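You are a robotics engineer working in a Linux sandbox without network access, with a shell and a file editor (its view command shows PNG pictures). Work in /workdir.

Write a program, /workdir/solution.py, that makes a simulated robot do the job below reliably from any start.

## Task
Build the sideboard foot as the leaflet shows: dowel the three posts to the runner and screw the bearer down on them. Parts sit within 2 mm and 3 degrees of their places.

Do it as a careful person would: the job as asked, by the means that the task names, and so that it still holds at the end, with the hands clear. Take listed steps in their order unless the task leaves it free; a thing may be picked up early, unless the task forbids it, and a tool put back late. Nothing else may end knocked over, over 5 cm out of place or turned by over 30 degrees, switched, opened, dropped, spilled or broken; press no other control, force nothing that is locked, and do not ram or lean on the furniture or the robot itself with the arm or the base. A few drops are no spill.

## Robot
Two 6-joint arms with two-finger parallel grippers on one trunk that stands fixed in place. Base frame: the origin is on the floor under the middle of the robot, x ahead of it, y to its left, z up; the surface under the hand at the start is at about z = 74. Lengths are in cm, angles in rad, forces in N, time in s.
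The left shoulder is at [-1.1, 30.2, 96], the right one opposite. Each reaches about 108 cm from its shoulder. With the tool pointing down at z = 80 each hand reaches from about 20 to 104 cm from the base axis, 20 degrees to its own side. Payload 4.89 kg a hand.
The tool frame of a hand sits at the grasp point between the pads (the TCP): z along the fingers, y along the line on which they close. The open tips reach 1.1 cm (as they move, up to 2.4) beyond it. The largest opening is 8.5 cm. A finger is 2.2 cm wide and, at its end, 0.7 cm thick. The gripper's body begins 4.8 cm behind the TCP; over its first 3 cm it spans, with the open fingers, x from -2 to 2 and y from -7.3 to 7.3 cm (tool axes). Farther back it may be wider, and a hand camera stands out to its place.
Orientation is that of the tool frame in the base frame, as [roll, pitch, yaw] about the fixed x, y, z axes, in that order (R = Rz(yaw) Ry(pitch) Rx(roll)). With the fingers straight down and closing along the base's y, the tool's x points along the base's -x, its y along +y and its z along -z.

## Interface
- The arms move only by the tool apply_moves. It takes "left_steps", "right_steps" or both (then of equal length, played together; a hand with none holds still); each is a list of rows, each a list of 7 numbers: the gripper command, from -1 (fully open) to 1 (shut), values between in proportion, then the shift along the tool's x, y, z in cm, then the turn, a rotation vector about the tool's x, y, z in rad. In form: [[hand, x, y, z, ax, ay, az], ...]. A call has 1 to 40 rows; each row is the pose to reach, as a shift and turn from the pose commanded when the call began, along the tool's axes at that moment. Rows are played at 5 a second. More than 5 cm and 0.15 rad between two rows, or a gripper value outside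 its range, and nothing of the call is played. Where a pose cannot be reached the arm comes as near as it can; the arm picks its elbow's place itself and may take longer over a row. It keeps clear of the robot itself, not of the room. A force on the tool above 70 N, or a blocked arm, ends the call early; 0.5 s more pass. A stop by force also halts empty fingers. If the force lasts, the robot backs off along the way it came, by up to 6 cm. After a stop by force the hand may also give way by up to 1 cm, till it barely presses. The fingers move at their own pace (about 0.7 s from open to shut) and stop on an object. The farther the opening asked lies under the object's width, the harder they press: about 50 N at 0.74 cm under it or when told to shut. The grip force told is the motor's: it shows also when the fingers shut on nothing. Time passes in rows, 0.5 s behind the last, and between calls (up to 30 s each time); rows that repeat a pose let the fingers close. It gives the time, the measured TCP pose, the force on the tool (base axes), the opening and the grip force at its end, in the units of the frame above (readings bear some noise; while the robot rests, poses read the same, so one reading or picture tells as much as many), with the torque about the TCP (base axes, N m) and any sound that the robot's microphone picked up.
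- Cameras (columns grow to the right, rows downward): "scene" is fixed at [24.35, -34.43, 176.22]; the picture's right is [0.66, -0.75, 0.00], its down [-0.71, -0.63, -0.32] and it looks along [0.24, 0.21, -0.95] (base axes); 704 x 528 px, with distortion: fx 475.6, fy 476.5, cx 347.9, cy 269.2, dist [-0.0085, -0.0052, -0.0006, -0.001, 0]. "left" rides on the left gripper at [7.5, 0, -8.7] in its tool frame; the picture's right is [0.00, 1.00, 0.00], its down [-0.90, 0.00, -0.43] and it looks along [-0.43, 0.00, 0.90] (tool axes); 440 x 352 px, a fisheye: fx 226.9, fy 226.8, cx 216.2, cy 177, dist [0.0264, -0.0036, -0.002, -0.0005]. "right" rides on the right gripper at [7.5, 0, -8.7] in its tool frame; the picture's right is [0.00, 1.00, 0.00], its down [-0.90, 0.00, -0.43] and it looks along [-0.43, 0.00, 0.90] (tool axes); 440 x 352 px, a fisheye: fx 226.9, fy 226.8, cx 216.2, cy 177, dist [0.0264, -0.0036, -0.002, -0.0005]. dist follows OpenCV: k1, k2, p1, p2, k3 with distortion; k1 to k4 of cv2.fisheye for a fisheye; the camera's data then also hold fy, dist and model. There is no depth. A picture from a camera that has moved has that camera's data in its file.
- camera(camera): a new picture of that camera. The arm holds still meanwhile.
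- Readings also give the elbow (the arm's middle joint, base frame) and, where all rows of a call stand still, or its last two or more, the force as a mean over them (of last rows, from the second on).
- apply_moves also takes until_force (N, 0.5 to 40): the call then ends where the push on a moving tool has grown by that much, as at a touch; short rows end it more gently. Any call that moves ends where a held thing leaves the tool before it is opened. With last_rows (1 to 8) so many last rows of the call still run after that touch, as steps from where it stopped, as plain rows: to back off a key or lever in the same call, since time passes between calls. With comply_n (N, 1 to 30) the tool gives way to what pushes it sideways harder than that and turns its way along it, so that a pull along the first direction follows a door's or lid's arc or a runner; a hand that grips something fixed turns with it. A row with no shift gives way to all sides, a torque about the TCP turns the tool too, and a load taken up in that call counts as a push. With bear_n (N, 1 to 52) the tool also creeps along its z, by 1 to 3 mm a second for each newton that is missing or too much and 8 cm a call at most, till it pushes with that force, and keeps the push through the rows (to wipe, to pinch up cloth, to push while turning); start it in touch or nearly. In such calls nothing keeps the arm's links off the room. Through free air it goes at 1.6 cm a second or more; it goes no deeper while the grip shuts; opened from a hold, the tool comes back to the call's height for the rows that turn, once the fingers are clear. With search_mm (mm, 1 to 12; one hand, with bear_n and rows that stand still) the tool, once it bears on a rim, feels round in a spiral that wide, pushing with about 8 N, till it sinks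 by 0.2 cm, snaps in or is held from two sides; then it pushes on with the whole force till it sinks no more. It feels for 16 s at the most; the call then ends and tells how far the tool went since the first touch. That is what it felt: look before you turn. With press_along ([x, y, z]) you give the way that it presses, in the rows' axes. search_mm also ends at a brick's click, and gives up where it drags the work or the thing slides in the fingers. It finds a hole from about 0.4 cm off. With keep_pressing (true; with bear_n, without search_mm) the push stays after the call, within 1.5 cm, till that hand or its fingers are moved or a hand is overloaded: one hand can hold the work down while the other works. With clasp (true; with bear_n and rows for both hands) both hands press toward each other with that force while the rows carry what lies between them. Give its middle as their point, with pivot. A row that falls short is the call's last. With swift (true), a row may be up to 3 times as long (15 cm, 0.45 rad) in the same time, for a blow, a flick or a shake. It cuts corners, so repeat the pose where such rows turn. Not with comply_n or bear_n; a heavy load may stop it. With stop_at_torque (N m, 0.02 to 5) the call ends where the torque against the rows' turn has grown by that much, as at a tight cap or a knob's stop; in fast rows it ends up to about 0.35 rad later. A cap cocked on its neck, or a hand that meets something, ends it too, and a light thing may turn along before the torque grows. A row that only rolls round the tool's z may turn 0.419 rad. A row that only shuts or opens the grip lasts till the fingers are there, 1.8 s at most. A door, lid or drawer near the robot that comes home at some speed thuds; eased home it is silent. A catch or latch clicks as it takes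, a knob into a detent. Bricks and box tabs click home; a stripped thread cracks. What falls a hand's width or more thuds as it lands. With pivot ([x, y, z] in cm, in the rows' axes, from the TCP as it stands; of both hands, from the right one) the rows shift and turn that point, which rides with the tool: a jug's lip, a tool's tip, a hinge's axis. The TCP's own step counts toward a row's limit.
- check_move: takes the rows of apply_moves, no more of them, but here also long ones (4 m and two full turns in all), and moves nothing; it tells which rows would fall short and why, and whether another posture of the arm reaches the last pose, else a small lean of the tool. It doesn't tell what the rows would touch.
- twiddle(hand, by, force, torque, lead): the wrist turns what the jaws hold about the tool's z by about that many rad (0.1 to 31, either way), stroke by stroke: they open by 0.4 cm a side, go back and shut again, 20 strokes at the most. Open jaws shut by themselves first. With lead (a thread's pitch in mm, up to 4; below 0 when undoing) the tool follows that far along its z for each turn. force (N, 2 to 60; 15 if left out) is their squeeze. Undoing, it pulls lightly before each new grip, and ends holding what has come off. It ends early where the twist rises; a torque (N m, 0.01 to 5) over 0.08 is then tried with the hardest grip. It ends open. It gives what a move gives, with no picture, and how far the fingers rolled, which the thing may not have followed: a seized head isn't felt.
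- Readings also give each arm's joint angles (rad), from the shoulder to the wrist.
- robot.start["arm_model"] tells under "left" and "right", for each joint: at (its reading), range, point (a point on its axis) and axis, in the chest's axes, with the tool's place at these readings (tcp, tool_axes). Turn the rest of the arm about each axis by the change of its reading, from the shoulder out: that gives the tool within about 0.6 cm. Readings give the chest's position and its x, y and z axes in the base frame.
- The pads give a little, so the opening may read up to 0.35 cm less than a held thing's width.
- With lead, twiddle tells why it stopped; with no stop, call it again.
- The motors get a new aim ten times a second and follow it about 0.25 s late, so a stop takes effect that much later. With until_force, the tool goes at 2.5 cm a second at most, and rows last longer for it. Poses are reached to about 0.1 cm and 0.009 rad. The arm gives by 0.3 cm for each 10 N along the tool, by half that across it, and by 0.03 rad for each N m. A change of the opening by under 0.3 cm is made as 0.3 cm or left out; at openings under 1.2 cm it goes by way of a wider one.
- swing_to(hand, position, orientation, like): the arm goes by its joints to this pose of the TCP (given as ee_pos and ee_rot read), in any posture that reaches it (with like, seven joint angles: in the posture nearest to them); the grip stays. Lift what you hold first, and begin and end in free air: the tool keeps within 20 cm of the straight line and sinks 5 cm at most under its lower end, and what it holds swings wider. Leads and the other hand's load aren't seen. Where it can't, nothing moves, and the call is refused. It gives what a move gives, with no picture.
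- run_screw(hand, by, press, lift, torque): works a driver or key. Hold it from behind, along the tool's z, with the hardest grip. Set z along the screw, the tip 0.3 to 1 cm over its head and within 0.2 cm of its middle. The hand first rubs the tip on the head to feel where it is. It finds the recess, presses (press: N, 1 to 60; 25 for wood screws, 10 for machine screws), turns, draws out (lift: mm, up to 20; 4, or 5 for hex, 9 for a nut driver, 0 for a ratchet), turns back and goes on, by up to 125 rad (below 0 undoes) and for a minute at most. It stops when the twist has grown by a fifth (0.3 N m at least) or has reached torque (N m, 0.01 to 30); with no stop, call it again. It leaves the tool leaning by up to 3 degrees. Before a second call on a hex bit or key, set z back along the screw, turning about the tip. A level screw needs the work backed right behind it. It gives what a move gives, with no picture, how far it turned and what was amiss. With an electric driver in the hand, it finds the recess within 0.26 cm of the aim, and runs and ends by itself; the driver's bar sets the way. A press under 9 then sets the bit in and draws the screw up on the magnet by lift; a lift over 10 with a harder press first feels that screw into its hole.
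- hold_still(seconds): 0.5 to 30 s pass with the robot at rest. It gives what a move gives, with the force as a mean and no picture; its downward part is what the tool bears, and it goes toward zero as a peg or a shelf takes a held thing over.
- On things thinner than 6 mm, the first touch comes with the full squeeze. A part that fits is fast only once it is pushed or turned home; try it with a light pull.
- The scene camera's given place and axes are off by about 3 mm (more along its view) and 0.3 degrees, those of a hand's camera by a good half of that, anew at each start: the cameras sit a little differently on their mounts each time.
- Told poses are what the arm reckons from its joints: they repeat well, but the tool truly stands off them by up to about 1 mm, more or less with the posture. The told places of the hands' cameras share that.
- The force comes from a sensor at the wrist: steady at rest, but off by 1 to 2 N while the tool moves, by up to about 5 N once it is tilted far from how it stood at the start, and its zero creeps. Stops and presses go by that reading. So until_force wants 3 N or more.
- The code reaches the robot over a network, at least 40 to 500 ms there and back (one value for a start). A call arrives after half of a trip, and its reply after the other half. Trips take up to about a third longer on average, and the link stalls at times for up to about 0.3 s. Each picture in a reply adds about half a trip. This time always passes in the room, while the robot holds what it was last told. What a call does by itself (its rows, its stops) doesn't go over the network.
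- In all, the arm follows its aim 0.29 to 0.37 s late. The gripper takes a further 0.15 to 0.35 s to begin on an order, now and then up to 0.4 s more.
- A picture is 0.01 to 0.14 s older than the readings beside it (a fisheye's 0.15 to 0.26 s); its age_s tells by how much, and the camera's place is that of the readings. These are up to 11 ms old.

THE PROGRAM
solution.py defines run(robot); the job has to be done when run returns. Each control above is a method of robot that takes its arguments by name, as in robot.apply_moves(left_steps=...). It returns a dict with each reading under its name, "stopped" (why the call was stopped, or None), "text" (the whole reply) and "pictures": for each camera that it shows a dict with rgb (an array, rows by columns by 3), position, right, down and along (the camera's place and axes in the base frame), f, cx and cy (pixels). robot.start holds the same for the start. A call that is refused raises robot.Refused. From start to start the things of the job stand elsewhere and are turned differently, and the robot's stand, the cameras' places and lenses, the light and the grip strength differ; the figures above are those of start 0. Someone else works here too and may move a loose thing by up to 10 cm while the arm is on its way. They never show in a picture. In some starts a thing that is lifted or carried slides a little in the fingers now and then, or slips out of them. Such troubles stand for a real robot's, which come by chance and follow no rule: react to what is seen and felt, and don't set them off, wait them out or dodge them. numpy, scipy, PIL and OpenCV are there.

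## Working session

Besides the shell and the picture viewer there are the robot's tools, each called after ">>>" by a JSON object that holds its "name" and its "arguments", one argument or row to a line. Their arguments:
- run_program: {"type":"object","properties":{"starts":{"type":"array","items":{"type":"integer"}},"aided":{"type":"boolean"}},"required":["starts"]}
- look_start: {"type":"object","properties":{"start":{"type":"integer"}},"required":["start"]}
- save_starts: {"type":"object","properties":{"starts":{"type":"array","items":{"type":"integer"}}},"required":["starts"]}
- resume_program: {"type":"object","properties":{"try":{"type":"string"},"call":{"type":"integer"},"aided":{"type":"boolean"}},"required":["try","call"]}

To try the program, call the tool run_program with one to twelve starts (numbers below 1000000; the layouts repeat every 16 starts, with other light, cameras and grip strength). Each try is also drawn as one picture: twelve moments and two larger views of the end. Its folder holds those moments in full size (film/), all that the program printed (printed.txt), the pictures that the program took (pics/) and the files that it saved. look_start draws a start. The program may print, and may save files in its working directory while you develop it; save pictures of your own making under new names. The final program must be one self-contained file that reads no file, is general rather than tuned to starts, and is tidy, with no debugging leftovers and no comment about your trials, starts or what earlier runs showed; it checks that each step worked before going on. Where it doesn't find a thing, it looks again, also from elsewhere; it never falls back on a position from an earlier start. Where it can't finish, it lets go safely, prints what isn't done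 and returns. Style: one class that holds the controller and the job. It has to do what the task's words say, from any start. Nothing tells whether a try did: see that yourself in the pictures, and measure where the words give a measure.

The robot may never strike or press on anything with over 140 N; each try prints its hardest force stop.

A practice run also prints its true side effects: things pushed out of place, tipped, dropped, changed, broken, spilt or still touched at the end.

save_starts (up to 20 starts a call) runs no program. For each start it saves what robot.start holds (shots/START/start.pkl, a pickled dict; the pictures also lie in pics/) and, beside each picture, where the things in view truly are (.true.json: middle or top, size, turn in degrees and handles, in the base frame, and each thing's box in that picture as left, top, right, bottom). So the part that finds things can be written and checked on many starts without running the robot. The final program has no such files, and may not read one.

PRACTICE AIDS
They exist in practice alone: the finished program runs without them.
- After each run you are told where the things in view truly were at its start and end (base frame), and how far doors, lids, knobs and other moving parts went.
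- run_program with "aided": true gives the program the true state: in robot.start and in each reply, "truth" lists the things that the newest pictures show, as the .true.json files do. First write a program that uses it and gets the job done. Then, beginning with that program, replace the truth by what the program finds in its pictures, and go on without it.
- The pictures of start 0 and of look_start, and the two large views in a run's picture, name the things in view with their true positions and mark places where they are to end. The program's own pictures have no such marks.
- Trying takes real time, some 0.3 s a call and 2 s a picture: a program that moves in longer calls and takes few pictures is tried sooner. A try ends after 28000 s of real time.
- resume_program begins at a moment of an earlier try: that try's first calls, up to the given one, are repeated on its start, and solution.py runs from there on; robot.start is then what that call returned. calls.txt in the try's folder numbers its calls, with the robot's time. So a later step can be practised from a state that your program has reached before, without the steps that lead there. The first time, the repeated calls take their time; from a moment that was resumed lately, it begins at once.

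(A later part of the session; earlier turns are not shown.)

```bash
cd /workdir; for d in runs/031*; do echo == $d; grep -E "DROP|^UP|SLIP|tumbled|foot [-0-9]|spot|CRASH|Error|Trouble|out of reach|stopped in|lower<shift" $d/log.txt | sed 's/ (\[6.0.*//; s/tumbled //' | cut -c1-150; done
```

```text
== runs/031_start128
DROP 0 wide post True
   wide post q0.44 at [ 42.38 -27.01  77.57] up [0.05 0.04 1.  ] z [ 0.05 -0.05  1.  ] err [-11.92 -20.61  -0.83]
   wide post q0.37 at [ 39.58 -12.36  77.83] up [ 0.92  0.4  -0.05] z [ 0.15 -0.99 -0.05] err [-14.72  -5.96  -0.57]
   wide post q0.49 at [ 40.88 -20.24  77.71] up [0.92 0.4  0.02] z [ 0.17 -0.98  0.02] err [-13.42 -13.84  -0.69]
   wide post q0.40 at [38.84 -7.01 78.84] up [-0.13 -0.13  0.98] z [-0.15  0.1   0.98] err [-15.46  -0.61   0.44]
   wide post q0.43 at [ 40.06 -12.43  77.48] up [ 0.04 -0.1  -0.99] z [-0.11  0.03 -0.99] err [-14.24  -6.03  -0.92]
   wide post q0.44 at [38.75 -3.98 78.27] up [-0.09 -0.07  0.99] z [ 0.09 -0.08  0.99] err [-15.55   2.42  -0.13]
   wide post q0.85 at [54.33 -6.41 78.33] up [-0.04  1.    0.  ] z [ 0.94 -0.33  0.  ] err [ 0.03 -0.01 -0.07]
   wide post q0.89 at [54.28 -6.37 78.37] up [0. 1. 0.] z [ 0.94 -0.33  0.  ] err [-0.02  0.03 -0.03]
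   spot [68. 26. 74.] 0.0 7.3 s
#86 t173 l lower<shift_post<stand_up [68.06 26.01 76.71] F [-0.6  0.9  1.5] w 5.6 g 52 TOUCH
   wide post q0.99 at [68.07 26.06 75.79] up [0.   1.   0.02] z [1.   0.   0.02] err [-0.03  0.06 -0.01]
#100 t207 l lower<shift_post<stand_up [67.37 26.   78.02] F [-0.9 -0.8 -0.6] w 5.6 g 52 TOUCH
   wide post q0.99 at [67.98 26.04 77.01] up [ 0.   -0.02  1.  ] z [-0.02 -0.    1.  ] err [-0.02  0.04  0.01]
   foot 0.01
UP 0
DROP 1 narrow post False
   narrow post q0.90 at [60.44 -3.71 75.89] up [-0.04  1.   -0.02] z [ 0.67  0.74 -0.02] err [0.04 0.09 0.09]
   narrow post q0.87 at [60.42 -3.76 75.76] up [-0.01  1.    0.01] z [0.66 0.75 0.01] err [ 0.02  0.04 -0.04]
   spot [68.  6. 74.] 1.0 7.2 s
#141 t289 l lower<shift_post<stand_up [68.02  6.   76.67] F [0.  0.  0.9] w 4.0 g 52 TOUCH
   narrow post q0.90 at [67.99  6.08 75.77] up [-0.01  1.    0.01] z [0.54 0.84 0.01] err [-0.01  0.08 -0.03]
#156 t324 l lower<shift_post<stand_up [67.63  5.43 78.06] F [-1.7 -1.   1.4] w 4.0 g 52 TOUCH
   narrow post q0.97 at [67.89  5.95 76.98] up [-0. -0.  1.] z [-0.01 -0.    1.  ] err [-0.01  0.05 -0.02]
   foot 1.15
#171 t359 l lower<shift_post<stand_up [67.63  5.44 76.89] F [-2.2 -1.4  1.2] w 4.0 g 53 TOUCH
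   narrow post q0.96 at [67.93  6.   75.78] up [ 0.01 -1.    0.01] z [0.53 0.85 0.01] err [ 0.03  0.1  -0.02]
#190 t398 l lower<shift_post<stand_up [67.63  5.42 78.17] F [-2.2 -0.8  0.6] w 4.0 g 53 TOUCH
   narrow post q0.97 at [67.93  5.98 76.94] up [0. 0. 1.] z [-0.01 -0.    1.  ] err [ 0.03  0.08 -0.06]
   foot 0.05
UP 1
DROP 2 wide post False
   wide post q0.87 at [56.21 21.81 75.94] up [ 0.04  1.   -0.01] z [ 0.5  -0.87 -0.01] err [-0.09  0.11  0.14]
   wide post q0.95 at [56.28 21.75 75.75] up [0.01 1.   0.01] z [ 0.49 -0.87  0.01] err [-0.02  0.05 -0.05]
   spot [48. 22. 74.] 0.0 6.5 s
#232 t479 l lower<shift_post<stand_up [48.03 22.04 76.74] F [0.1 0.6 0.8] w 5.6 g 52 TOUCH
   wide post q0.97 at [48.01 22.1  75.76] up [0.   1.   0.02] z [1.   0.   0.02] err [ 0.01  0.1  -0.04]
#246 t513 l lower<shift_post<stand_up [47.34 22.02 78.06] F [-0.6 -0.7 -0.3] w 5.6 g 53 TOUCH
   wide post q0.99 at [47.95 22.04 76.96] up [ 0.   -0.01  1.  ] z [-0.01 -0.    1.  ] err [-0.05  0.04 -0.04]
   foot 1.0
#261 t548 l lower<shift_post<stand_up [47.31 21.98 76.87] F [-1.2 -0.6 -0.2] w 5.6 g 52 TOUCH
   wide post q0.97 at [47.95 22.04 75.77] up [-0.   -1.    0.02] z [ 1.   -0.01  0.02] err [ 0.05  0.04 -0.03]
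#275 t582 l lower<shift_post<stand_up [47.3  22.06 78.08] F [-0.2 -1.2 -0.5] w 5.6 g 51 TOUCH
   wide post q1.00 at [47.88 22.1  76.99] up [-0.    0.01  1.  ] z [-0.01 -0.    1.  ] err [-0.02  0.1  -0.01]
   foot 0.01
UP 2
== runs/031_start129
DROP 0 narrow post False
   narrow post q0.87 at [47.85 13.29 75.9 ] up [1.   0.03 0.01] z [ 1.   -0.05  0.01] err [ 0.05 -0.11 -0.1 ]
   narrow post q0.98 at [47.85 13.34 75.95] up [1.   0.   0.01] z [ 1.   -0.04  0.01] err [ 0.05 -0.06 -0.05]
   spot [64.  0. 74.] 1.5 9.8 s
#85 t147 l lower<shift_post<stand_up [64.   -0.   76.89] F [ 0.2 -0.6  1.2] w 5.99 g 53 TOUCH
   narrow post q0.99 at [64.   -0.03 75.93] up [ 1.    0.01 -0.  ] z [ 0.07  1.   -0.  ] err [ 0.1  -0.03 -0.07]
#100 t183 l lower<shift_post<stand_up [64.   -0.68 77.98] F [1.1 2.3 0.5] w 3.59 g 54 TOUCH
   narrow post q0.93 at [64.1  -0.1  76.96] up [0.   0.01 1.  ] z [-0.01  0.    1.  ] err [ 0.   -0.1  -0.04]
   foot 0.05
UP 0
DROP 1 wide post True
   wide post q0.89 at [60.93  9.33 75.81] up [ 0.03  1.   -0.02] z [ 0.45 -0.89 -0.02] err [0.03 0.03 0.01]
   wide post q0.98 at [60.93  9.29 75.78] up [0.01 1.   0.01] z [ 0.45 -0.89  0.01] err [ 0.03 -0.01 -0.02]
   spot [66. 22. 74.] 0.5 9.2 s
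#142 t267 l lower<shift_post<stand_up [66.06 21.96 76.71] F [-0.3  0.3  1. ] w 5.59 g 54 TOUCH
   wide post q0.95 at [66.19 21.93 75.73] up [-0.01  1.    0.01] z [0.88 0.48 0.01] err [ 0.09 -0.07 -0.07]
#157 t300 l lower<shift_post<stand_up [65.36 21.7  78.1 ] F [0.1 0.6 2.3] w 5.59 g 52 TOUCH
   wide post q0.95 at [65.94 21.94 76.93] up [-0.01 -0.    1.  ] z [-0.01  0.    1.  ] err [ 0.04 -0.06 -0.07]
   foot -0.03
UP 1
DROP 2 wide post True
   wide post q0.28 at [46.35  1.03 78.5 ] up [-0.1  -0.08  0.99] z [-0.12 -0.05  0.99] err [0.45 0.33 1.2 ]
   wide post q0.28 at [41.26  2.19 79.89] up [-0.97  0.07  0.25] z [0.06 0.97 0.25] err [-4.64  1.49  2.59]
   wide post q0.39 at [ 39.58 -15.23  77.92] up [-0.99 -0.11  0.04] z [0.05 1.   0.04] err [ -6.32 -15.93   0.62]
   wide post q0.37 at [39.91 -8.55 78.4 ] up [ 0.   -0.12  0.99] z [-0.12  0.    0.99] err [-5.99 -9.25  1.1 ]
   wide post q0.83 at [45.91  0.58 77.14] up [ 0.03 -0.7   0.71] z [0.67 0.21 0.71] err [ 0.01 -0.12 -0.16]
   wide post q0.97 at [45.94  0.65 77.27] up [ 0.   -0.71  0.7 ] z [0.68 0.2  0.7 ] err [ 0.04 -0.05 -0.03]
   spot [44. 22. 74.] 0.0 7.7 s
#208 t398 l lower<shift_post<stand_up [45.37 21.92 77.16] F [ 1.6  0.5 -1.2] w 5.59 g 52 TOUCH
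   wide post q0.99 at [44.05 21.87 75.76] up [-0.   -1.    0.01] z [1.   0.   0.01] err [ 0.05 -0.03 -0.04]
#223 t431 l lower<shift_post<stand_up [43.41 21.95 78.07] F [ 0.5 -0.7  2.7] w 5.59 g 53 TOUCH
   wide post q0.99 at [44.08 21.95 76.93] up [0.   0.01 1.  ] z [-0.01  0.    1.  ] err [ 0.08 -0.05 -0.07]
   foot 0.9
#237 t464 l lower<shift_post<stand_up [43.3  22.   76.86] F [-0.8 -1.   3.4] w 5.59 g 53 TOUCH
   wide post q0.98 at [44.01 21.98 75.75] up [0.   1.   0.01] z [1.   0.   0.01] err [ 0.11 -0.02 -0.05]
#251 t497 l lower<shift_post<stand_up [43.39 22.05 78.13] F [ 0.5 -0.6  2. ] w 5.59 g 53 TOUCH
   wide post q1.00 at [43.96 22.02 76.96] up [-0.   -0.01  1.  ] z [-0.01  0.    1.  ] err [ 0.06 -0.08 -0.04]
   foot 0.01
UP 2
== runs/031_start131
DROP 0 wide post False
   wide post q0.96 at [34.48 27.25 76.66] up [-1. -0. -0.] z [-0.67  0.74 -0.  ] err [-0.12 -0.05 -0.14]
   wide post q0.85 at [34.52 27.23 76.69] up [-1. -0. -0.] z [-0.67  0.75 -0.  ] err [-0.08 -0.07 -0.11]
   spot [28. 16. 74.] 1.0 7.0 s
#80 t149 l lower<shift_post<stand_up [28.   15.97 77.64] F [-0.7  0.6  1.6] w 5.98 g 54 TOUCH
   wide post q0.88 at [28.02 15.88 76.72] up [-1.   -0.    0.01] z [0.53 0.85 0.01] err [-0.08 -0.02 -0.08]
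#95 t185 l lower<shift_post<stand_up [27.66 15.42 77.9 ] F [ 1.  -2.2  0.8] w 3.6 g 54 TOUCH
   wide post q0.94 at [27.95 15.89 76.9 ] up [ 0. -0.  1.] z [-0.  0.  1.] err [-0.05 -0.01 -0.1 ]
   foot 0.02
UP 0
DROP 1 narrow post False
   narrow post q0.99 at [57.83 28.13 75.73] up [-0.01 -1.    0.02] z [0.84 0.54 0.02] err [-0.07 -0.07 -0.07]
   narrow post q1.00 at [57.85 28.11 75.71] up [ 0.01 -1.   -0.  ] z [ 0.84  0.54 -0.  ] err [-0.05 -0.09 -0.09]
   spot [40. 22. 74.] -1.0 6.6 s
#135 t262 l travel<shift_post<stand_up [40.66 22.19 88.77] F [ 1.   0.1 -0.2] w 0.28 g 2 stopped in row 16 (left hand): the held thing left the tool; 
SLIPPED
   narrow post q0.53 at [44.03 11.49 78.49] up [0.02 0.99 0.1 ] z [-0.03 -0.99  0.1 ] err [ 5.53 -8.01  2.49]
   narrow post q0.39 at [44.25 11.73 78.52] up [-0.13  0.03  0.99] z [-0.06 -0.12  0.99] err [ 5.75 -7.77  2.52]
   foot 0.03
   narrow post q0.47 at [44.55  8.63 78.57] up [-0.97  0.22  0.04] z [0.04 1.   0.04] err [  6.05 -10.87   2.57]
   narrow post q0.42 at [52.18 28.92 82.84] up [ 0.02 -0.08  1.  ] z [-0.08 -0.01  1.  ] err [13.68  9.42  6.84]
   narrow post q0.38 at [69.34 61.67 88.43] up [0.95 0.28 0.12] z [-0.99 -0.04  0.12] err [30.84 42.17 12.43]
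   narrow post q0.47 at [76.27 63.08 83.59] up [0.83 0.27 0.49] z [-0.86 -0.14  0.49] err [37.77 43.58  7.59]
   narrow post q0.28 at [85.4  29.89 86.36] up [1.   0.06 0.07] z [-0.53  0.85  0.07] err [46.9  10.39 10.36]
   narrow post q0.54 at [51.73 42.33 83.3 ] up [-0.08  0.05  1.  ] z [-0.07  0.05  1.  ] err [13.23 22.83  7.3 ]
   narrow post q0.37 at [51.06 42.44 84.22] up [-0.98  0.19  0.04] z [-1.   -0.    0.04] err [12.56 22.94  8.22]
   narrow post q0.54 at [55.39 42.68 84.15] up [-0.9  -0.42 -0.05] z [ 1.    0.02 -0.05] err [16.89 23.18  8.15]
   narrow post q0.36 at [55.44 42.75 83.36] up [-0.23  0.   -0.97] z [-0.03 -0.23 -0.97] err [16.94 23.25  7.36]
   foot 0.01
   narrow post q0.42 at [51.94 27.73 81.13] up [ 0.08  0.62 -0.78] z [ 0.08  0.62 -0.78] err [13.44  8.23  5.13]
   narrow post q0.89 at [38.42 19.42 75.89] up [-1.    0.02 -0.03] z [-0.45  0.89 -0.03] err [-0.08 -0.08 -0.11]
   narrow post q0.97 at [38.43 19.5  75.88] up [-1.   -0.01 -0.01] z [-0.45  0.89 -0.01] err [-0.07 -0.   -0.12]
   spot [40. 22. 74.] -1.0 6.0 s
   narrow post q0.34 at [38.31 19.53 76.42] up [ 0.2   0.98 -0.07] z [-0.94 -0.32 -0.07] err [-7.89 -4.87  0.42]
   narrow post q0.84 at [46.18 24.33 76.01] up [-1.   -0.03 -0.01] z [-0.54  0.84 -0.01] err [-0.02 -0.07  0.01]
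   narrow post q0.90 at [46.18 24.32 75.88] up [-1.   -0.   -0.01] z [-0.53  0.85 -0.01] err [-0.02 -0.08 -0.12]
#228 t439 l lower<shift_post<stand_up [40.04 22.01 76.78] F [ 0.4 -0.9  0.8] w 5.98 g 53 TOUCH
   narrow post q0.93 at [40.01 21.97 75.89] up [1.   0.   0.01] z [ 0.54 -0.84  0.01] err [-0.09 -0.03 -0.11]
#240 t462 l shift_post<stand_up [40.46 21.15 81.06] F [ 2.7 -2.3 -0.4] w 0.0 g 26 stopped in row 3 (left hand): the held thing left the tool; the comm
CRASH Traceback (most recent call last):
    except Slipped as e: print('SLIPPED'); b.let_go(e.args[0], OPEN); b.stand_up(post); print('UP', k)
    self.shift_post('left', post, level @ pose(turn=(0, TIPPING, 0)) @ pose((0, 0, -1.2)), laid_down(post.part, tipped, spot))
== runs/031_start137
DROP 0 narrow post True
   narrow post q0.98 at [36.3   9.5  77.01] up [0.01 0.01 1.  ] z [ 0.   -0.01  1.  ] err [-0.    0.    0.01]
   narrow post q0.96 at [36.32  9.52 76.95] up [-0.  0.  1.] z [ 0. -0.  1.] err [ 0.02  0.02 -0.05]
   foot 0.03
   spot [52. 10. 74.] 1.5 5.8 s
#78 t169 l lower<shift_post<stand_up [51.96 10.03 78.96] F [0.1 0.1 0.6] w 4.0 g 46 TOUCH
   narrow post q0.93 at [51.98 10.06 76.94] up [-0.   -0.01  1.  ] z [-0.01  0.    1.  ] err [-0.02  0.06 -0.06]
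   foot 0.05
UP 0
DROP 1 wide post True
   wide post q0.82 at [33.67 -1.19 77.54] up [0.01 1.   0.  ] z [-0.96  0.27  0.  ] err [ 0.07  0.01 -0.06]
   wide post q0.84 at [33.67 -1.16 77.57] up [-0.    1.   -0.01] z [-0.96  0.27 -0.01] err [ 0.07  0.04 -0.03]
   spot [32. -4. 74.] -1.5 7.7 s
#121 t261 l lower<shift_post<stand_up [31.95 -4.06 78.48] F [ 0.  -0.2  0.7] w 5.6 g 47 TOUCH
   wide post q0.98 at [31.98 -3.93 77.52] up [0. 1. 0.] z [ 0.07 -1.    0.  ] err [-0.02  0.07 -0.08]
#136 t298 l lower<shift_post<stand_up [32.02 -3.35 79.75] F [-0.4  0.1  3.3] w 5.6 g 46 TOUCH
   wide post q0.43 at [32.27 -4.   80.13] up [-1.    0.01 -0.01] z [ 1.    0.06 -0.01] err [0.17 0.   1.33]
   wide post q0.94 at [32.04 -4.01 78.78] up [-0.  0.  1.] z [-0.  0.  1.] err [-0.06 -0.01 -0.02]
   wide post q0.96 at [32.04 -3.98 78.74] up [0. 0. 1.] z [0. 0. 1.] err [-0.06  0.02 -0.06]
   foot 0.87
#166 t362 l lower<shift_post<stand_up [31.98 -3.94 79.66] F [ 0.7 -0.1  1.2] w 3.6 g 47 TOUCH
   wide post q0.55 at [31.97 -3.87 78.92] up [ 1.   -0.01  0.07] z [0.99 0.08 0.07] err [-0.03  0.13  0.12]
   wide post q0.90 at [32.03 -3.91 78.72] up [-0.01  0.    1.  ] z [-0.01 -0.    1.  ] err [ 0.03  0.09 -0.08]
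   wide post q0.96 at [32.03 -3.87 78.72] up [-0.  0.  1.] z [-0.  0.  1.] err [ 0.03  0.13 -0.08]
   foot 0.87
#196 t425 l lower<shift_post<stand_up [32.05 -4.01 79.66] F [ 1.  -0.3  1. ] w 3.6 g 46 TOUCH
   wide post q0.58 at [31.97 -3.93 78.9 ] up [ 1.   -0.01  0.06] z [0.99 0.08 0.06] err [-0.03  0.07  0.1 ]
   wide post q0.90 at [32.06 -3.97 78.75] up [-0.01 -0.    1.  ] z [-0.01 -0.    1.  ] err [ 0.06  0.03 -0.05]
   wide post q0.97 at [32.04 -3.95 78.75] up [0. 0. 1.] z [0. 0. 1.] err [ 0.04  0.05 -0.05]
   foot 0.84
#225 t485 l lower<shift_post<stand_up [31.95 -4.05 79.68] F [ 0.6 -0.3  1.3] w 3.6 g 46 TOUCH
   wide post q0.56 at [31.93 -3.96 78.9 ] up [ 1.   -0.    0.07] z [0.99 0.07 0.07] err [-0.07  0.04  0.1 ]
   wide post q0.93 at [31.96 -4.   78.73] up [-0.  0.  1.] z [-0.  0.  1.] err [-0.04  0.   -0.07]
   wide post q0.97 at [31.99 -3.96 78.75] up [-0.  0.  1.] z [-0.  0.  1.] err [-0.01  0.04 -0.05]
   foot 0.85
#254 t546 l lower<shift_post<stand_up [32.01 -3.98 79.68] F [ 1.  -0.3  1.3] w 3.6 g 46 TOUCH
   wide post q0.54 at [31.97 -3.91 78.9 ] up [ 1.   -0.01  0.07] z [0.99 0.07 0.07] err [-0.03  0.09  0.1 ]
   wide post q0.93 at [32.01 -3.95 78.76] up [-0.  0.  1.] z [-0.  0.  1.] err [ 0.01  0.05 -0.04]
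   wide post q0.97 at [32.01 -3.93 78.75] up [-0.  0.  1.] z [-0.  0.  1.] err [ 0.01  0.07 -0.05]
   foot 0.88
#283 t606 l lower<shift_post<stand_up [31.98 -4.01 79.67] F [ 0.9 -0.4  1.3] w 3.6 g 46 TOUCH
   wide post q0.57 at [31.92 -3.92 78.87] up [1.   0.   0.08] z [0.99 0.07 0.08] err [0.02 0.08 0.07]
   wide post q0.93 at [31.94 -3.99 78.77] up [ 0.01  0.01 -1.  ] z [ 0.01 -0.01 -1.  ] err [ 0.04  0.01 -0.03]
   wide post q0.96 at [31.94 -3.95 78.73] up [ 0.  0. -1.] z [ 0. -0. -1.] err [ 0.04  0.05 -0.07]
   foot 0.9
CRASH Traceback (most recent call last):
    raise Trouble(f'the fallen {post.part.name} cannot be stood up')
<run_path>.Trouble: the fallen wide post cannot be stood up
```

```bash
cd /workdir; ls; ls dev; wc -l dev/a_vision.py dev/b_job.py dev/dbg.py; cat dev/mk.sh; cat dev/a_vision.py
```

```text
dev
pics
runs
shots
solution.py
start0
a_vision.py
b_job.py
b_job_old.py
cal.pkl
cam0.py
dbg.py
drv.pkl
e1.py
e10.py
e11.py
e12.py
e13.py
e2.py
e3.py
e4.py
e5.py
e6.py
e7.py
e8.py
e9.py
m1.py
mk.sh
mont.py
show.py
sum.sh
t1.py
t10.py
t11.py
t12.py
t13.py
t14.py
t15.py
t16.py
t17.py
t18.py
t19.py
t2.py
t20.py
t21.py
t22.py
t23.py
t24.py
t25.py
t3.py
t4.py
t5.py
t6.py
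t7.py
t8.py
t9.py
tlib.py
x1.py
x2.py
x3.py
xlib.py
xlib2.py
  533 dev/a_vision.py
  892 dev/b_job.py
  118 dev/dbg.py
 1543 total
#!/bin/bash
cd /workdir; cat dev/a_vision.py dev/b_job.py dev/dbg.py ${1:+dev/$1.py} > solution.py; python3 -m pyflakes solution.py 2>/dev/null | grep -v "redefinition\|imported but"; python3 -c "import ast;ast.parse(open('/workdir/solution.py').read())"
"""Builds the sideboard foot: dowels and posts on the runner, the bearer screwed down on them.

Lengths are in cm, angles in rad, forces in N. A pose is a 4 x 4 matrix in the base frame. A part's
frame has its origin in the middle of its box, x along its length and z up.
"""
from collections import namedtuple
from functools import partial
from itertools import product
from types import SimpleNamespace as Record

import cv2
import numpy as np
from scipy import ndimage
from scipy.interpolate import RegularGridInterpolator
from scipy.optimize import least_squares
from scipy.spatial.transform import Rotation

BENCH = 74.0
BENCH_TINT = np.array([0.84, 1.0, 1.12])
AREA = (16.0, 84.0, -66.0, 46.0)

Part = namedtuple('Part', 'name size hue marks mark_radius edged', defaults=(None, (), 0.0, True))
RUNNER = Part('runner', (36.0, 5.0, 2.6), (8, 30), (-14.1, -10.9, 0.0, 10.9, 14.1), 0.38)
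BEARER = Part('bearer', (33.0, 5.0, 1.8), (8, 30), (-12.5, 0.0, 12.5), 0.24)
WIDE = Part('wide post', (5.6, 3.6, 6.0), None, (0.0,), 0.15)
NARROW = Part('narrow post', (4.0, 3.6, 6.0), None, (0.0,), 0.15)
DOWEL = Part('dowel', (0.8, 0.8, 3.0))
STAND = Part('stand', (12.0, 6.0, 3.9), (30, 62))
BLOCK = Part('tool block', (19.0, 7.0, 7.0), (30, 62), (), 0.45)
DRIVER = Part('driver', (3.95, 3.95, 10.4))
HAND_DRIVER = Part('hand driver', (3.4, 3.4, 13.0), edged=False)
DRIVER_SEAT = 4.2
COUNTERSINK = 0.1


# ---------------------------------------------------------------------------------------- geometry

def pose(position=(0, 0, 0), turn=(0, 0, 0)):
    """The pose with this position and rotation vector."""
    out = np.eye(4)
    out[:3, :3] = Rotation.from_rotvec(turn).as_matrix()
    out[:3, 3] = position
    return out


def upright(x, y, z, yaw):
    return pose((x, y, z), (0, 0, yaw))


def inverse(frame):
    return np.linalg.inv(frame)


def carry(frame, points):
    """Points given in a frame, in that frame's parent."""
    return np.asarray(points, float) @ frame[:3, :3].T + frame[:3, 3]


def turn_of(frame):
    return Rotation.from_matrix(frame[:3, :3]).as_rotvec()


def yaw_of(frame):
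    return np.arctan2(frame[1, 0], frame[0, 0])


def wrap(angle, period=2 * np.pi):
    return (angle + period / 2) % period - period / 2


def tip_reach(width):
    """How far the finger tips stand beyond the TCP at this opening."""
    return 2.4 - 5.7 * (1 - np.sqrt(1 - (width / 11.4 - 0.1) ** 2))


MOUNT = pose((7.5, 0, -8.7), (0, -0.4455, 0)) @ pose(turn=(0, 0, np.pi / 2))


# ---------------------------------------------------------------------------------------- pictures

def project(view, points, frame=None):
    """Pixels of base-frame points in a fisheye view."""
    frame = view.frame if frame is None else frame
    local = (np.asarray(points, float) - frame[:3, 3]) @ frame[:3, :3]
    radius = np.hypot(local[..., 0], local[..., 1]) + 1e-9
    angle = np.minimum(np.arctan2(radius, local[..., 2]), 1.5)
    bent = angle * np.polyval([*view.dist[::-1], 1.0], angle ** 2)
    return local[..., :2] * (bent / radius)[..., None] * view.focal + view.centre


def cast(view, pixels, height):
    """Where the rays through these pixels meet the level plane at this height."""
    flat = (np.asarray(pixels, float) - view.centre) / view.focal
    bent = np.hypot(flat[..., 0], flat[..., 1]) + 1e-9
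    angle = bent
    for _ in range(5):
        angle = bent / np.polyval([*view.dist[::-1], 1.0], angle ** 2)
    rays = np.concatenate([flat * (np.sin(angle) / bent)[..., None], np.cos(angle)[..., None]], -1)
    rays = rays @ view.frame[:3, :3].T
    return view.frame[:3, 3] + rays * ((height - view.frame[2, 3]) / rays[..., 2])[..., None]


def sample(image, pixels):
    """The image at these pixels, zero outside it."""
    grid = np.asarray(pixels, np.float32)
    rows = grid.reshape(-1, grid.shape[-2], 2)
    out = cv2.remap(image, rows[..., 0], rows[..., 1], cv2.INTER_LINEAR, borderMode=cv2.BORDER_CONSTANT)
    return out.reshape(grid.shape[:-1] + image.shape[2:])


def cover(view, mask, points, grow=2):
    """Clears the mask where a convex body with these corners is seen."""
    points = np.asarray(points, float)
    share = np.linspace(0, 1, 5)[:, None, None, None]
    filled = (points[:, None] * share + points[None] * (1 - share)).reshape(-1, 3)
    outline = cv2.convexHull(np.round(project(view, filled)).astype(np.int32))
    cv2.fillConvexPoly(mask, outline, 0)
    cv2.polylines(mask, [outline], True, 0, 2 * grow + 1)


def finger_boxes(width):
    """The gripper's fingers and links as (low corner, high corner) in the tool frame, for +y."""
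    half, tip = width / 2, tip_reach(width)
    return [((-1.15, half, tip - 4.0), (1.15, half + 0.8, tip)),
            ((-0.9, half, tip - 6.0), (0.9, half + 1.7, tip - 1.6)),
            ((-1.9, half * 0.8 + 0.2, tip - 7.5), (1.9, half + 3.6, tip - 4.6)),
            ((-1.9, 0.5 * half + 0.6, -9.0), (1.9, 7.5, tip - 6.0))]


def make_view(picture, width, mount_error):
    """A hand camera's picture with its corrected pose, colour maps and the mask of usable pixels."""
    told = np.eye(4)
    left, _, right = np.linalg.svd(np.array([picture['right'], picture['down'], picture['along']], float).T)
    told[:3, :3], told[:3, 3] = left @ right, picture['position']
    view = Record(told=told, frame=told @ mount_error, tool=told @ inverse(MOUNT),
                  dist=np.array(picture['dist'], float), centre=np.array([picture['cx'], picture['cy']]),
                  focal=np.array([picture['f'], picture['fy']]))
    rgb = cv2.GaussianBlur(picture['rgb'].astype(np.float32), (0, 0), 0.7)
    rows, columns = np.indices(rgb.shape[:2])
    usable = ((np.hypot(columns - view.centre[0], rows - view.centre[1]) < 1.04 * view.focal[0])
              & (rows < view.centre[1] + 0.56 * view.focal[1])).astype(np.uint8)
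    usable[:2] = usable[:, :2] = usable[:, -2:] = 0
    for (low, high), side in product(finger_boxes(width), (1, -1)):
        cover(view, usable, carry(view.tool, np.array(list(product(*zip(low, high)))) * (1, side, 1)))
    view.usable = usable.astype(np.float32)
    red, green, blue = rgb[usable > 0].T
    blueness = (blue - red) / (blue + red + 20)
    bench = np.median(rgb[usable > 0][blueness > 0.55 * np.percentile(blueness, 92)], axis=0)
    view.rgb = rgb * (BENCH_TINT * bench[1] / bench).astype(np.float32)
    view.exposed = view.usable * (rgb.max(axis=2) < 248)
    view.light = np.log(rgb.mean(axis=2) + 8)
    view.warmth = (view.rgb[..., 0] - view.rgb[..., 2]) / (view.rgb[..., 0] + view.rgb[..., 2] + 20)
    glare = np.clip((rgb.min(axis=2) - 215) / 25, 0, 1)
    view.solid = np.maximum(np.clip((view.warmth + 0.105) / 0.06, 0, 1), glare)
    view.pale = view.solid * np.clip((0.17 - view.warmth) / 0.05, 0, 1)
    hue, saturation = hue_of(view.rgb)
    view.orange = (np.clip((saturation - 0.6) / 0.12, 0, 1) * np.clip((13 - np.abs(hue - 19)) / 3, 0, 1)).astype(np.float32)
    return view


def hue_of(rgb):
    """Hue in degrees and saturation of colours in the last axis."""
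    red, green, blue = np.moveaxis(np.asarray(rgb, float), -1, 0)
    high, low = np.max(rgb, axis=-1), np.min(rgb, axis=-1)
    return np.degrees(np.arctan2(np.sqrt(3) * (green - blue), 2 * red - green - blue)), (high - low) / (high + 1)


# ---------------------------------------------------------------------------------------- fitting

def box_edges(size, eye):
    """Points on the box edges seen from the eye (box frame): place, direction, on the outline or not."""
    size = np.asarray(size, float)
    points, directions, outline = [], [], []
    for axis in range(3):
        first, second = (axis + 1) % 3, (axis + 2) % 3
        for a, b in product((-1, 1), repeat=2):
            seen = [sign * eye[k] > size[k] / 2 for k, sign in ((first, a), (second, b))]
            if not any(seen):
                continue
            count = int(np.clip(size[axis] / 0.3, 4, 28))
            edge = np.zeros((count, 3))
            edge[:, axis] = np.linspace(-1, 1, count) * (size[axis] / 2 - min(0.35, size[axis] / 5))
            edge[:, first], edge[:, second] = a * size[first] / 2, b * size[second] / 2
            points.append(edge)
            directions.append(np.tile(np.eye(3)[axis], (count, 1)))
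            outline.append(np.full(count, not all(seen)))
    return np.concatenate(points), np.concatenate(directions), np.concatenate(outline)


def peak(scores):
    """Sub-sample index and height of the highest value in each row, and whether it is a true peak."""
    best = np.argmax(scores, axis=1)
    inner = np.clip(best, 1, scores.shape[1] - 2)
    before, at, after = (scores[np.arange(len(best)), inner + k] for k in (-1, 0, 1))
    shift = 0.5 * (before - after) / np.minimum(before - 2 * at + after, -1e-9)
    return inner + np.clip(shift, -0.5, 0.5), at, best == inner


def find_edges(view, usable, part, frame, reach):
    """Looks across the part's predicted edges, up to reach pixels away, for the real ones."""
    points, directions, outline = box_edges(part.size, carry(inverse(frame), view.frame[:3, 3]))
    pixels = project(view, carry(frame, points))
    along = project(view, carry(frame, points + 0.05 * directions)) - pixels
    length = np.linalg.norm(along, axis=1, keepdims=True)
    along /= length + 1e-9
    normals = along[:, ::-1] * (1, -1)
    inward = project(view, carry(frame, points * 0.98)) - pixels
    normals *= np.where(np.sum(normals * inward, axis=1) > 0, -1, 1)[:, None]
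    steps = np.arange(-reach - 1, reach + 1.1, 0.5)
    grid = (pixels[:, None] + steps[:, None] * normals[:, None])[None] + \
        np.array([-1.5, 0, 1.5])[:, None, None, None] * along[:, None]
    seen = (sample(usable, grid[1])[:, np.abs(steps) <= 3] > 0.99).all(axis=1) & (length[:, 0] > 0.08) & part.edged
    free = sample(usable, grid[1])[:, 2:-2] > 0.99
    solid = sample(view.solid, grid).mean(axis=0)
    if reach > 3:
        seen &= outline
        scores = (solid[:, :-4] - solid[:, 4:]) * (1 - 0.4 * np.abs(steps[2:-2]) / reach)
        floor = 0.15
    else:
        colour = sample(view.rgb, grid).mean(axis=0)
        change = colour[:, 4:] - colour[:, :-4]
        change -= 0.6 * change.mean(axis=2, keepdims=True)
        scores = np.linalg.norm(change, axis=2) / (colour.mean(axis=(1, 2))[:, None] + 10)
        floor = 0.035
    index, height, true = peak(scores * free)
    offsets = steps[2] + 0.5 * index
    found = seen & true & (height > floor)
    kinds = np.stack([directions[:, 0], 1 - directions[:, 0]], axis=1)
    return Record(points=points[found], normals=normals[found], weights=np.clip(height / floor / 3, 0.3, 1)[found],
                  pixels=(pixels + offsets[:, None] * normals)[found],
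                  votes=kinds[found], sought=kinds[seen].sum(axis=0))


def find_mark(view, usable, frame, place, radius, reach):
    """The pixel of a dark round hole near this place of the frame, and its darkness (None if hidden)."""
    step = 0.03
    line = np.arange(-int((reach + 2.2 * radius) / step), int((reach + 2.2 * radius) / step) + 1) * step
    patch = np.stack([*np.meshgrid(line, line, indexing='ij'), np.zeros((len(line),) * 2)], -1) + place
    pixels = project(view, carry(frame, patch))
    middle = len(line) // 2
    near = slice(middle - int(1.4 * radius / step), middle + int(1.4 * radius / step) + 1)
    if sample(usable, pixels[near, near]).min() < 0.99:
        return None, None
    light = sample(view.light, pixels)
    level = np.median(light)
    dark = np.clip(level - light, -0.2, 0.75) * (sample(usable, pixels) > 0.99)
    score = cv2.GaussianBlur(dark, (0, 0), 0.6 * radius / step) - cv2.GaussianBlur(dark, (0, 0), 1.4 * radius / step)
    window = np.hypot(*np.meshgrid(line, line)) <= reach
    row, column = np.unravel_index(np.argmax(np.where(window, score, -1)), score.shape)
    if np.hypot(line[row], line[column]) > reach - 1.5 * step:
        return None, 0.0
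    shift = [peak(np.array([cut]))[0][0] - 1 for cut in (score[row - 1:row + 2, column], score[row, column - 1:column + 2])]
    spot = np.add(place, (line[row] + step * shift[0], line[column] + step * shift[1], 0))
    return project(view, carry(frame, spot)), float(score[row, column])


def observe(view, usable, part, frame, reach, marks):
    """The edge points and holes of a part found in a view, as constraints along pixel directions.

    Each has votes for the part's place across and along its length; sought sums those of all in view.
    """
    seen = find_edges(view, usable, part, frame, reach)
    seen.edges, seen.marks = len(seen.points), []
    for x in marks if reach <= 4 else ():
        place = np.array([x, 0, part.size[2] / 2 - COUNTERSINK * (part is BEARER)])
        pixel, darkness = find_mark(view, usable, frame, place, part.mark_radius, 0.45)
        seen.sought = seen.sought + (0, 4 * (darkness is not None))
        if darkness and darkness > 0.33 * part.mark_radius:
            seen.marks.append(x)
            seen.points = np.vstack([seen.points, place, place])
            seen.normals = np.vstack([seen.normals, np.eye(2)])
            seen.pixels = np.vstack([seen.pixels, pixel, pixel])
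            seen.votes = np.vstack([seen.votes, (0, 2), (0, 2)])
            seen.weights = np.append(seen.weights, [16 * part.mark_radius] * 2)
    return seen


def misfit(view, seen, frame, camera=None):
    return np.sum((project(view, carry(frame, seen.points), camera) - seen.pixels) * seen.normals, axis=1)


def soften(errors, scale):
    """Residuals whose squares sum to a Cauchy loss."""
    return np.sign(errors) * scale * np.sqrt(np.log1p((errors / scale) ** 2))


def mask_for(view, things):
    """The view's usable pixels without those that show these things."""
    mask = view.usable.copy()
    for thing in things:
        cover(view, mask, thing.corners())
    return mask


class Thing:
    """Something on the bench: its kind, its pose, its open holes and what rides on it."""

    def __init__(self, part, frame):
        self.part, self.frame, self.holes, self.riders = part, frame, list(part.marks), []
        self.in_hand = self.width = None

    def put(self, frame):
        for rider in self.riders:
            rider.put(frame @ inverse(self.frame) @ rider.frame)
        self.frame = frame

    def corners(self):
        return carry(self.frame, np.array(list(product((-0.5, 0.5), repeat=3))) * self.part.size)

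    def top(self):
        return self.corners()[:, 2].max()

    def spot(self, x, y, z):
        """The upright pose over a place of this thing, at a height over the floor."""
        return upright(*carry(self.frame, (x, y, 0))[:2], z, yaw_of(self.frame))


ON_BENCH = (3.0, 3.0, 0, 0, 0, 0.5)


def fit(views, thing, slack=ON_BENCH, reaches=(10, 6, 4, 2.5, 2), others=()):
    """Refines the pose of a thing with what rides on it, as far as the other things let it be seen.

    slack is the prior's spread along and about the thing's axes; 0 is fixed. The result's quality is
    the share of the edge points and holes in view that lie where the pose puts them.
    """
    free = np.flatnonzero(slack)
    members = [thing] + thing.riders
    sights = [Record(view=view, member=member, offset=inverse(thing.frame) @ member.frame,
                     alone=mask_for(view, [other for other in (*members, *others) if other is not member]),
                     open=mask_for(view, [other for other in (*members, *others) if other.top() > member.top() + 0.1]))
              for view, member in product(views, members)]

    def placed(values):
        change = np.zeros(6)
        change[free] = values
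        return thing.frame @ pose(change[:3], change[3:])

    def misfits(values):
        frame = placed(values)
        return [misfit(sight.view, s, frame @ sight.offset) for sight, s in zip(sights, seen)]

    def residuals(trial):
        return np.concatenate([s.weights * soften(errors, max(0.7, reach / 4)) for s, errors in zip(seen, misfits(trial))]
                              + [trial / np.asarray(slack)[free]])

    values = np.zeros(len(free))
    for reach in reaches:
        seen = [observe(sight.view, sight.alone if reach > 3 else sight.open, sight.member.part,
                        placed(values) @ sight.offset, reach, sight.member.holes) for sight in sights]
        values = least_squares(residuals, values, method='lm', max_nfev=40).x
    good = sum(s.votes[np.abs(errors) < 1.2].sum(axis=0) for s, errors in zip(seen, misfits(values)))
    sought = sum(s.sought for s in seen)
    return Record(part=thing.part, frame=placed(values), quality=np.mean(good / np.maximum(sought, 8)), sought=sought,
                  marks={x for sight, s in zip(sights, seen) if sight.member is thing for x in s.marks})


def calibrate(views, start):
    """The camera's error on its mount, from views of the runner's holes with the hand turned differently."""
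    values = np.zeros(9)
    spread = np.array([0.15, 0.15, 0.15, 0.004, 0.004, 0.004, 2, 2, 0.2])

    def unpack(trial):
        return pose(trial[:3], trial[3:6]), start @ upright(trial[6], trial[7], 0, trial[8])

    for reach in (6, 4, 3, 2):
        error, frame = unpack(values)
        for view in views:
            view.frame = view.told @ error
        seen = [observe(view, view.usable, RUNNER, frame, reach, RUNNER.marks) for view in views]

        def residuals(trial):
            error, frame = unpack(trial)
            return np.concatenate([s.weights * soften(misfit(v, s, frame, v.told @ error), max(0.7, reach / 4))
                                   for v, s in zip(views, seen)] + [trial / spread])

        values = least_squares(residuals, values, method='lm', x_scale=spread).x
    error, frame = unpack(values)
    errors = np.concatenate([misfit(v, s, frame, v.told @ error)[s.edges:] for v, s in zip(views, seen)])
    return error, frame, errors


# ---------------------------------------------------------------------------------------- searching

def plan_grid(step, area=AREA):
    return np.stack(np.meshgrid(np.arange(area[0], area[1], step), np.arange(area[2], area[3], step),
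                                indexing='ij'), -1)


def hull(views, grid, height, layer='solid'):
    """How surely no view sees the bench through each point of a level grid, and how many views see it."""
    points = np.dstack([grid, np.full(grid.shape[:2], height)])
    solid, count = np.ones(grid.shape[:2], np.float32), np.zeros(grid.shape[:2])
    for view in views:
        pixels = project(view, points)
        usable = sample(view.usable, pixels) > 0.99
        solid = np.where(usable, np.minimum(solid, sample(getattr(view, layer), pixels)), solid)
        count += usable
    return solid * (count > 0), count


def candidates(views, part, top, count, area=AREA):
    """Poses at which the views show an outline like that of the part's top at this height, best first."""
    step, gap, rim = 0.25, 0.4, 1.2
    grid = plan_grid(step, area)
    solid, seen = hull(views, grid, top - 0.1, 'solid' if part.hue else 'pale')
    solid[seen == 0] = 0.6
    length, width = part.size[:2]
    half = int((np.hypot(length, width) / 2 + rim) / step) + 2
    x, y = np.meshgrid(*[np.arange(-half, half + 1) * step] * 2, indexing='ij')
    best, yaws = np.zeros_like(solid), np.zeros_like(solid)
    for yaw in np.arange(-np.pi, 0, min(0.13, 0.9 / length)):
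        along = np.abs(x * np.cos(yaw) + y * np.sin(yaw)) - length / 2
        across = np.abs(y * np.cos(yaw) - x * np.sin(yaw)) - width / 2
        zones = [(0.7, (along < 0) & (across < 0)),
                 (0.3, (along < 0) & (along > -0.8) & (across < 0)),
                 (-0.45, (along > gap) & (along < rim) & (across < 0)),
                 (-0.45, (across > gap) & (across < rim) & (along < 0))]
        kernel = sum(weight * zone / zone.sum() for weight, zone in zones)
        score = cv2.filter2D(solid, -1, kernel.astype(np.float32), borderType=cv2.BORDER_REPLICATE)
        yaws[score > best] = yaw
        best = np.maximum(best, score)
    found = []
    while len(found) < count and best.max() > 0.45:
        cell = np.unravel_index(np.argmax(best), best.shape)
        found.append(upright(*grid[cell], top - part.size[2] / 2, yaws[cell]))
        best[np.linalg.norm(grid - grid[cell], axis=2) < max(3.0, length / 5)] = 0
    return found


def clutter_map(views, things):
    """A function that tells how far places are from anything on the bench besides these things."""
    step = 0.5
    grid = plan_grid(step, (0, 100, -70, 70))
    solid, seen = hull(views, grid, BENCH)
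    clutter = (solid > 0.5) | (seen == 0)
    for thing in things:
        local = carry(inverse(thing.frame), np.dstack([grid, np.zeros(grid.shape[:2])]))
        clutter &= (np.abs(local[..., :2]) > np.divide(thing.part.size[:2], 2) + 2).any(axis=-1)
    distance = step * ndimage.distance_transform_edt(~ndimage.binary_opening(clutter, np.ones((7, 7))))
    return RegularGridInterpolator((grid[:, 0, 0], grid[0, :, 1]), distance, 'nearest', bounds_error=False, fill_value=0)


def tumbled_poses(views, part, middle, others, clearance):
    """For each lump round a place that is no other thing: poses, turned any way, at which the part fills it."""
    step, (x, y) = 0.3, middle
    grid, heights = plan_grid(step, (x - 22, x + 22, y - 22, y + 22)), np.arange(BENCH - 0.45, BENCH + 15, step)
    places = np.stack([np.dstack([grid, np.full(grid.shape[:2], z)]) for z in heights], axis=2)
    solid = np.dstack([filled * (seen > 1) for filled, seen in (hull(views, grid, z) for z in heights)])
    solid[places[..., 2] < BENCH] = 0
    for other in others:
        solid[(np.abs(carry(inverse(other.frame), places)) < np.divide(other.part.size, 2)).all(axis=-1)] = 0
    lumps = ndimage.uniform_filter(solid, 13, mode='constant') - 0.02 * (heights - BENCH)
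    lumps[clearance(grid) < 1] = 0
    shell = np.array(list(product((-1, -0.5, 0, 0.5, 1), repeat=3)))
    shell = shell[(np.abs(shell) == 1).sum(axis=1) > 1] * (np.divide(part.size, 2) - 0.1)
    flat = [Rotation.from_euler('xyz', (*tip, yaw)) for tip in ((0, 0), (np.pi / 2, 0), (0, np.pi / 2)) for yaw in np.arange(0, np.pi, 0.1)]
    turns = Rotation.concatenate([*flat, Rotation.random(2000, random_state=0)])
    bodies = np.round(np.einsum('tij,pj->tpi', turns.as_matrix(), shell) / step).astype(int)
    for _ in range(4):
        lump = np.unravel_index(np.argmax(lumps), lumps.shape)
        if lumps[lump] < 0.55:
            break
        cells = np.array(list(product(range(-4, 5, 2), range(-4, 5, 2), range(-2, 5)))) + lump
        scores = np.array([solid[tuple(np.clip(bodies + cell, 0, np.subtract(solid.shape, 1)).T)].mean(axis=0) for cell in cells])
        order = np.argsort(-scores.max(axis=0))
        yield [pose(places[0, 0, 0] + step * cells[np.argmax(scores[:, k])], turns[k].as_rotvec())
               for k in (*order[order < len(flat)][:5], *order[order >= len(flat)][:7])]
        lumps[np.linalg.norm(places[..., :2] - places[lump][:2], axis=-1) < 5] = 0


def shows_foot(views, post):
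    """Whether the face of a post that its z points to has the dowel holes."""
    ring = np.array([(0.27 * np.cos(angle), 0.27 * np.sin(angle), 3) for angle in np.arange(0, 6.2, 0.5)])
    holes = np.vstack([ring + (x, 0, 0) for x in ((-1.6, 1.6) if post.part is WIDE else (0,))])
    face = np.array(list(product(np.linspace(-1.5, 1.5, 7), (-1.0, -0.8, 0.8, 1.0), [3])))

    def light(view, spots):
        return np.median(sample(view.light, project(view, carry(post.frame, spots))))

    return np.median([light(view, face) - light(view, holes) for view in views])


def driver_spots(views, count):
    """Places at which the views show something tall and orange, best first."""
    grid, score, spots = plan_grid(0.25), 0, []
    for z in (88.0, 91.0, 94.0):
        points = np.dstack([grid, np.full(grid.shape[:2], z)])
        orange = [sample(view.orange * view.usable, project(view, points)) for view in views]
        score = score + (np.sum(orange, axis=0) - 0.7 * np.max(orange, axis=0)) * hull(views, grid, z)[0]
    score = cv2.GaussianBlur(score, (0, 0), 5)
    while len(spots) < count and score.max() > 0.1:
        spots.append(grid[np.unravel_index(np.argmax(score), score.shape)])
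        score[np.linalg.norm(grid - spots[-1], axis=2) < 5] = 0
    return spots


def fit_block(views, spot):
    """The tool block under a driver at this place; the driver stands at its -x end."""
    near = [view for view in views if np.linalg.norm(view.frame[:2, 3] - spot) < 40]
    starts = [upright(*spot, BENCH + 3.5, yaw) @ pose((DRIVER_SEAT, 0, 0)) for yaw in np.arange(-np.pi, np.pi, 0.3)]
    driver = Thing(DRIVER._replace(size=(4.6, 4.6, 15)), upright(*spot, 89, 0))
    return max((fit(near, Thing(BLOCK, start), reaches=(7, 4, 2.5), others=[driver]) for start in starts),
               key=lambda seen: seen.quality)


def has_hue(views, part, frame):
    """Whether the top at this pose has the part's hue, as far as glare lets the views tell."""
    spots = np.array(list(product(np.linspace(-0.4, 0.4, 9), np.linspace(-0.35, 0.35, 5), [0.5]))) * part.size
    pixels = [project(view, carry(frame, spots)) for view in views]
    colours = np.concatenate([sample(view.rgb, at)[sample(view.exposed, at) > 0.99] for view, at in zip(views, pixels)])
    return not part.hue or len(colours) < 20 or part.hue[0] < hue_of(np.median(colours, axis=0))[0] < part.hue[1]


def yellowness(colours):
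    return np.log((colours[..., 1] + 5) / (colours[..., 2] + 5))


def slot_yellowness(views, stand, slot):
    """How yellow the greyest part of the thing in a slot is, leaving out glare."""
    disc = np.array([(r * np.cos(angle), r * np.sin(angle), 0) for r in (0.12, 0.22, 0.32) for angle in np.arange(0, 6.2, 0.4)])
    spots = carry(stand, disc + (*slot, 2.9))
    colours = np.concatenate([sample(view.rgb, project(view, spots)) for view in views])
    light = colours.mean(axis=1)
    return np.percentile(yellowness(colours[light <= max(205, np.percentile(light, 30))]), 18)


def panel_edge(view, tool):
    """How far along the tool the dark panel on the front of the held driver begins."""
    along = np.arange(-1.5, 5.5, 0.02)
    strip = np.array([[(2.1, y, z) for z in along] for y in (-0.8, -0.4, 0, 0.4, 0.8)])
    warmth = sample(view.warmth, project(view, carry(tool, strip))).mean(axis=0)
    return along[40 + np.argmax(np.correlate(warmth, np.repeat([1, -1], 40)))]
```

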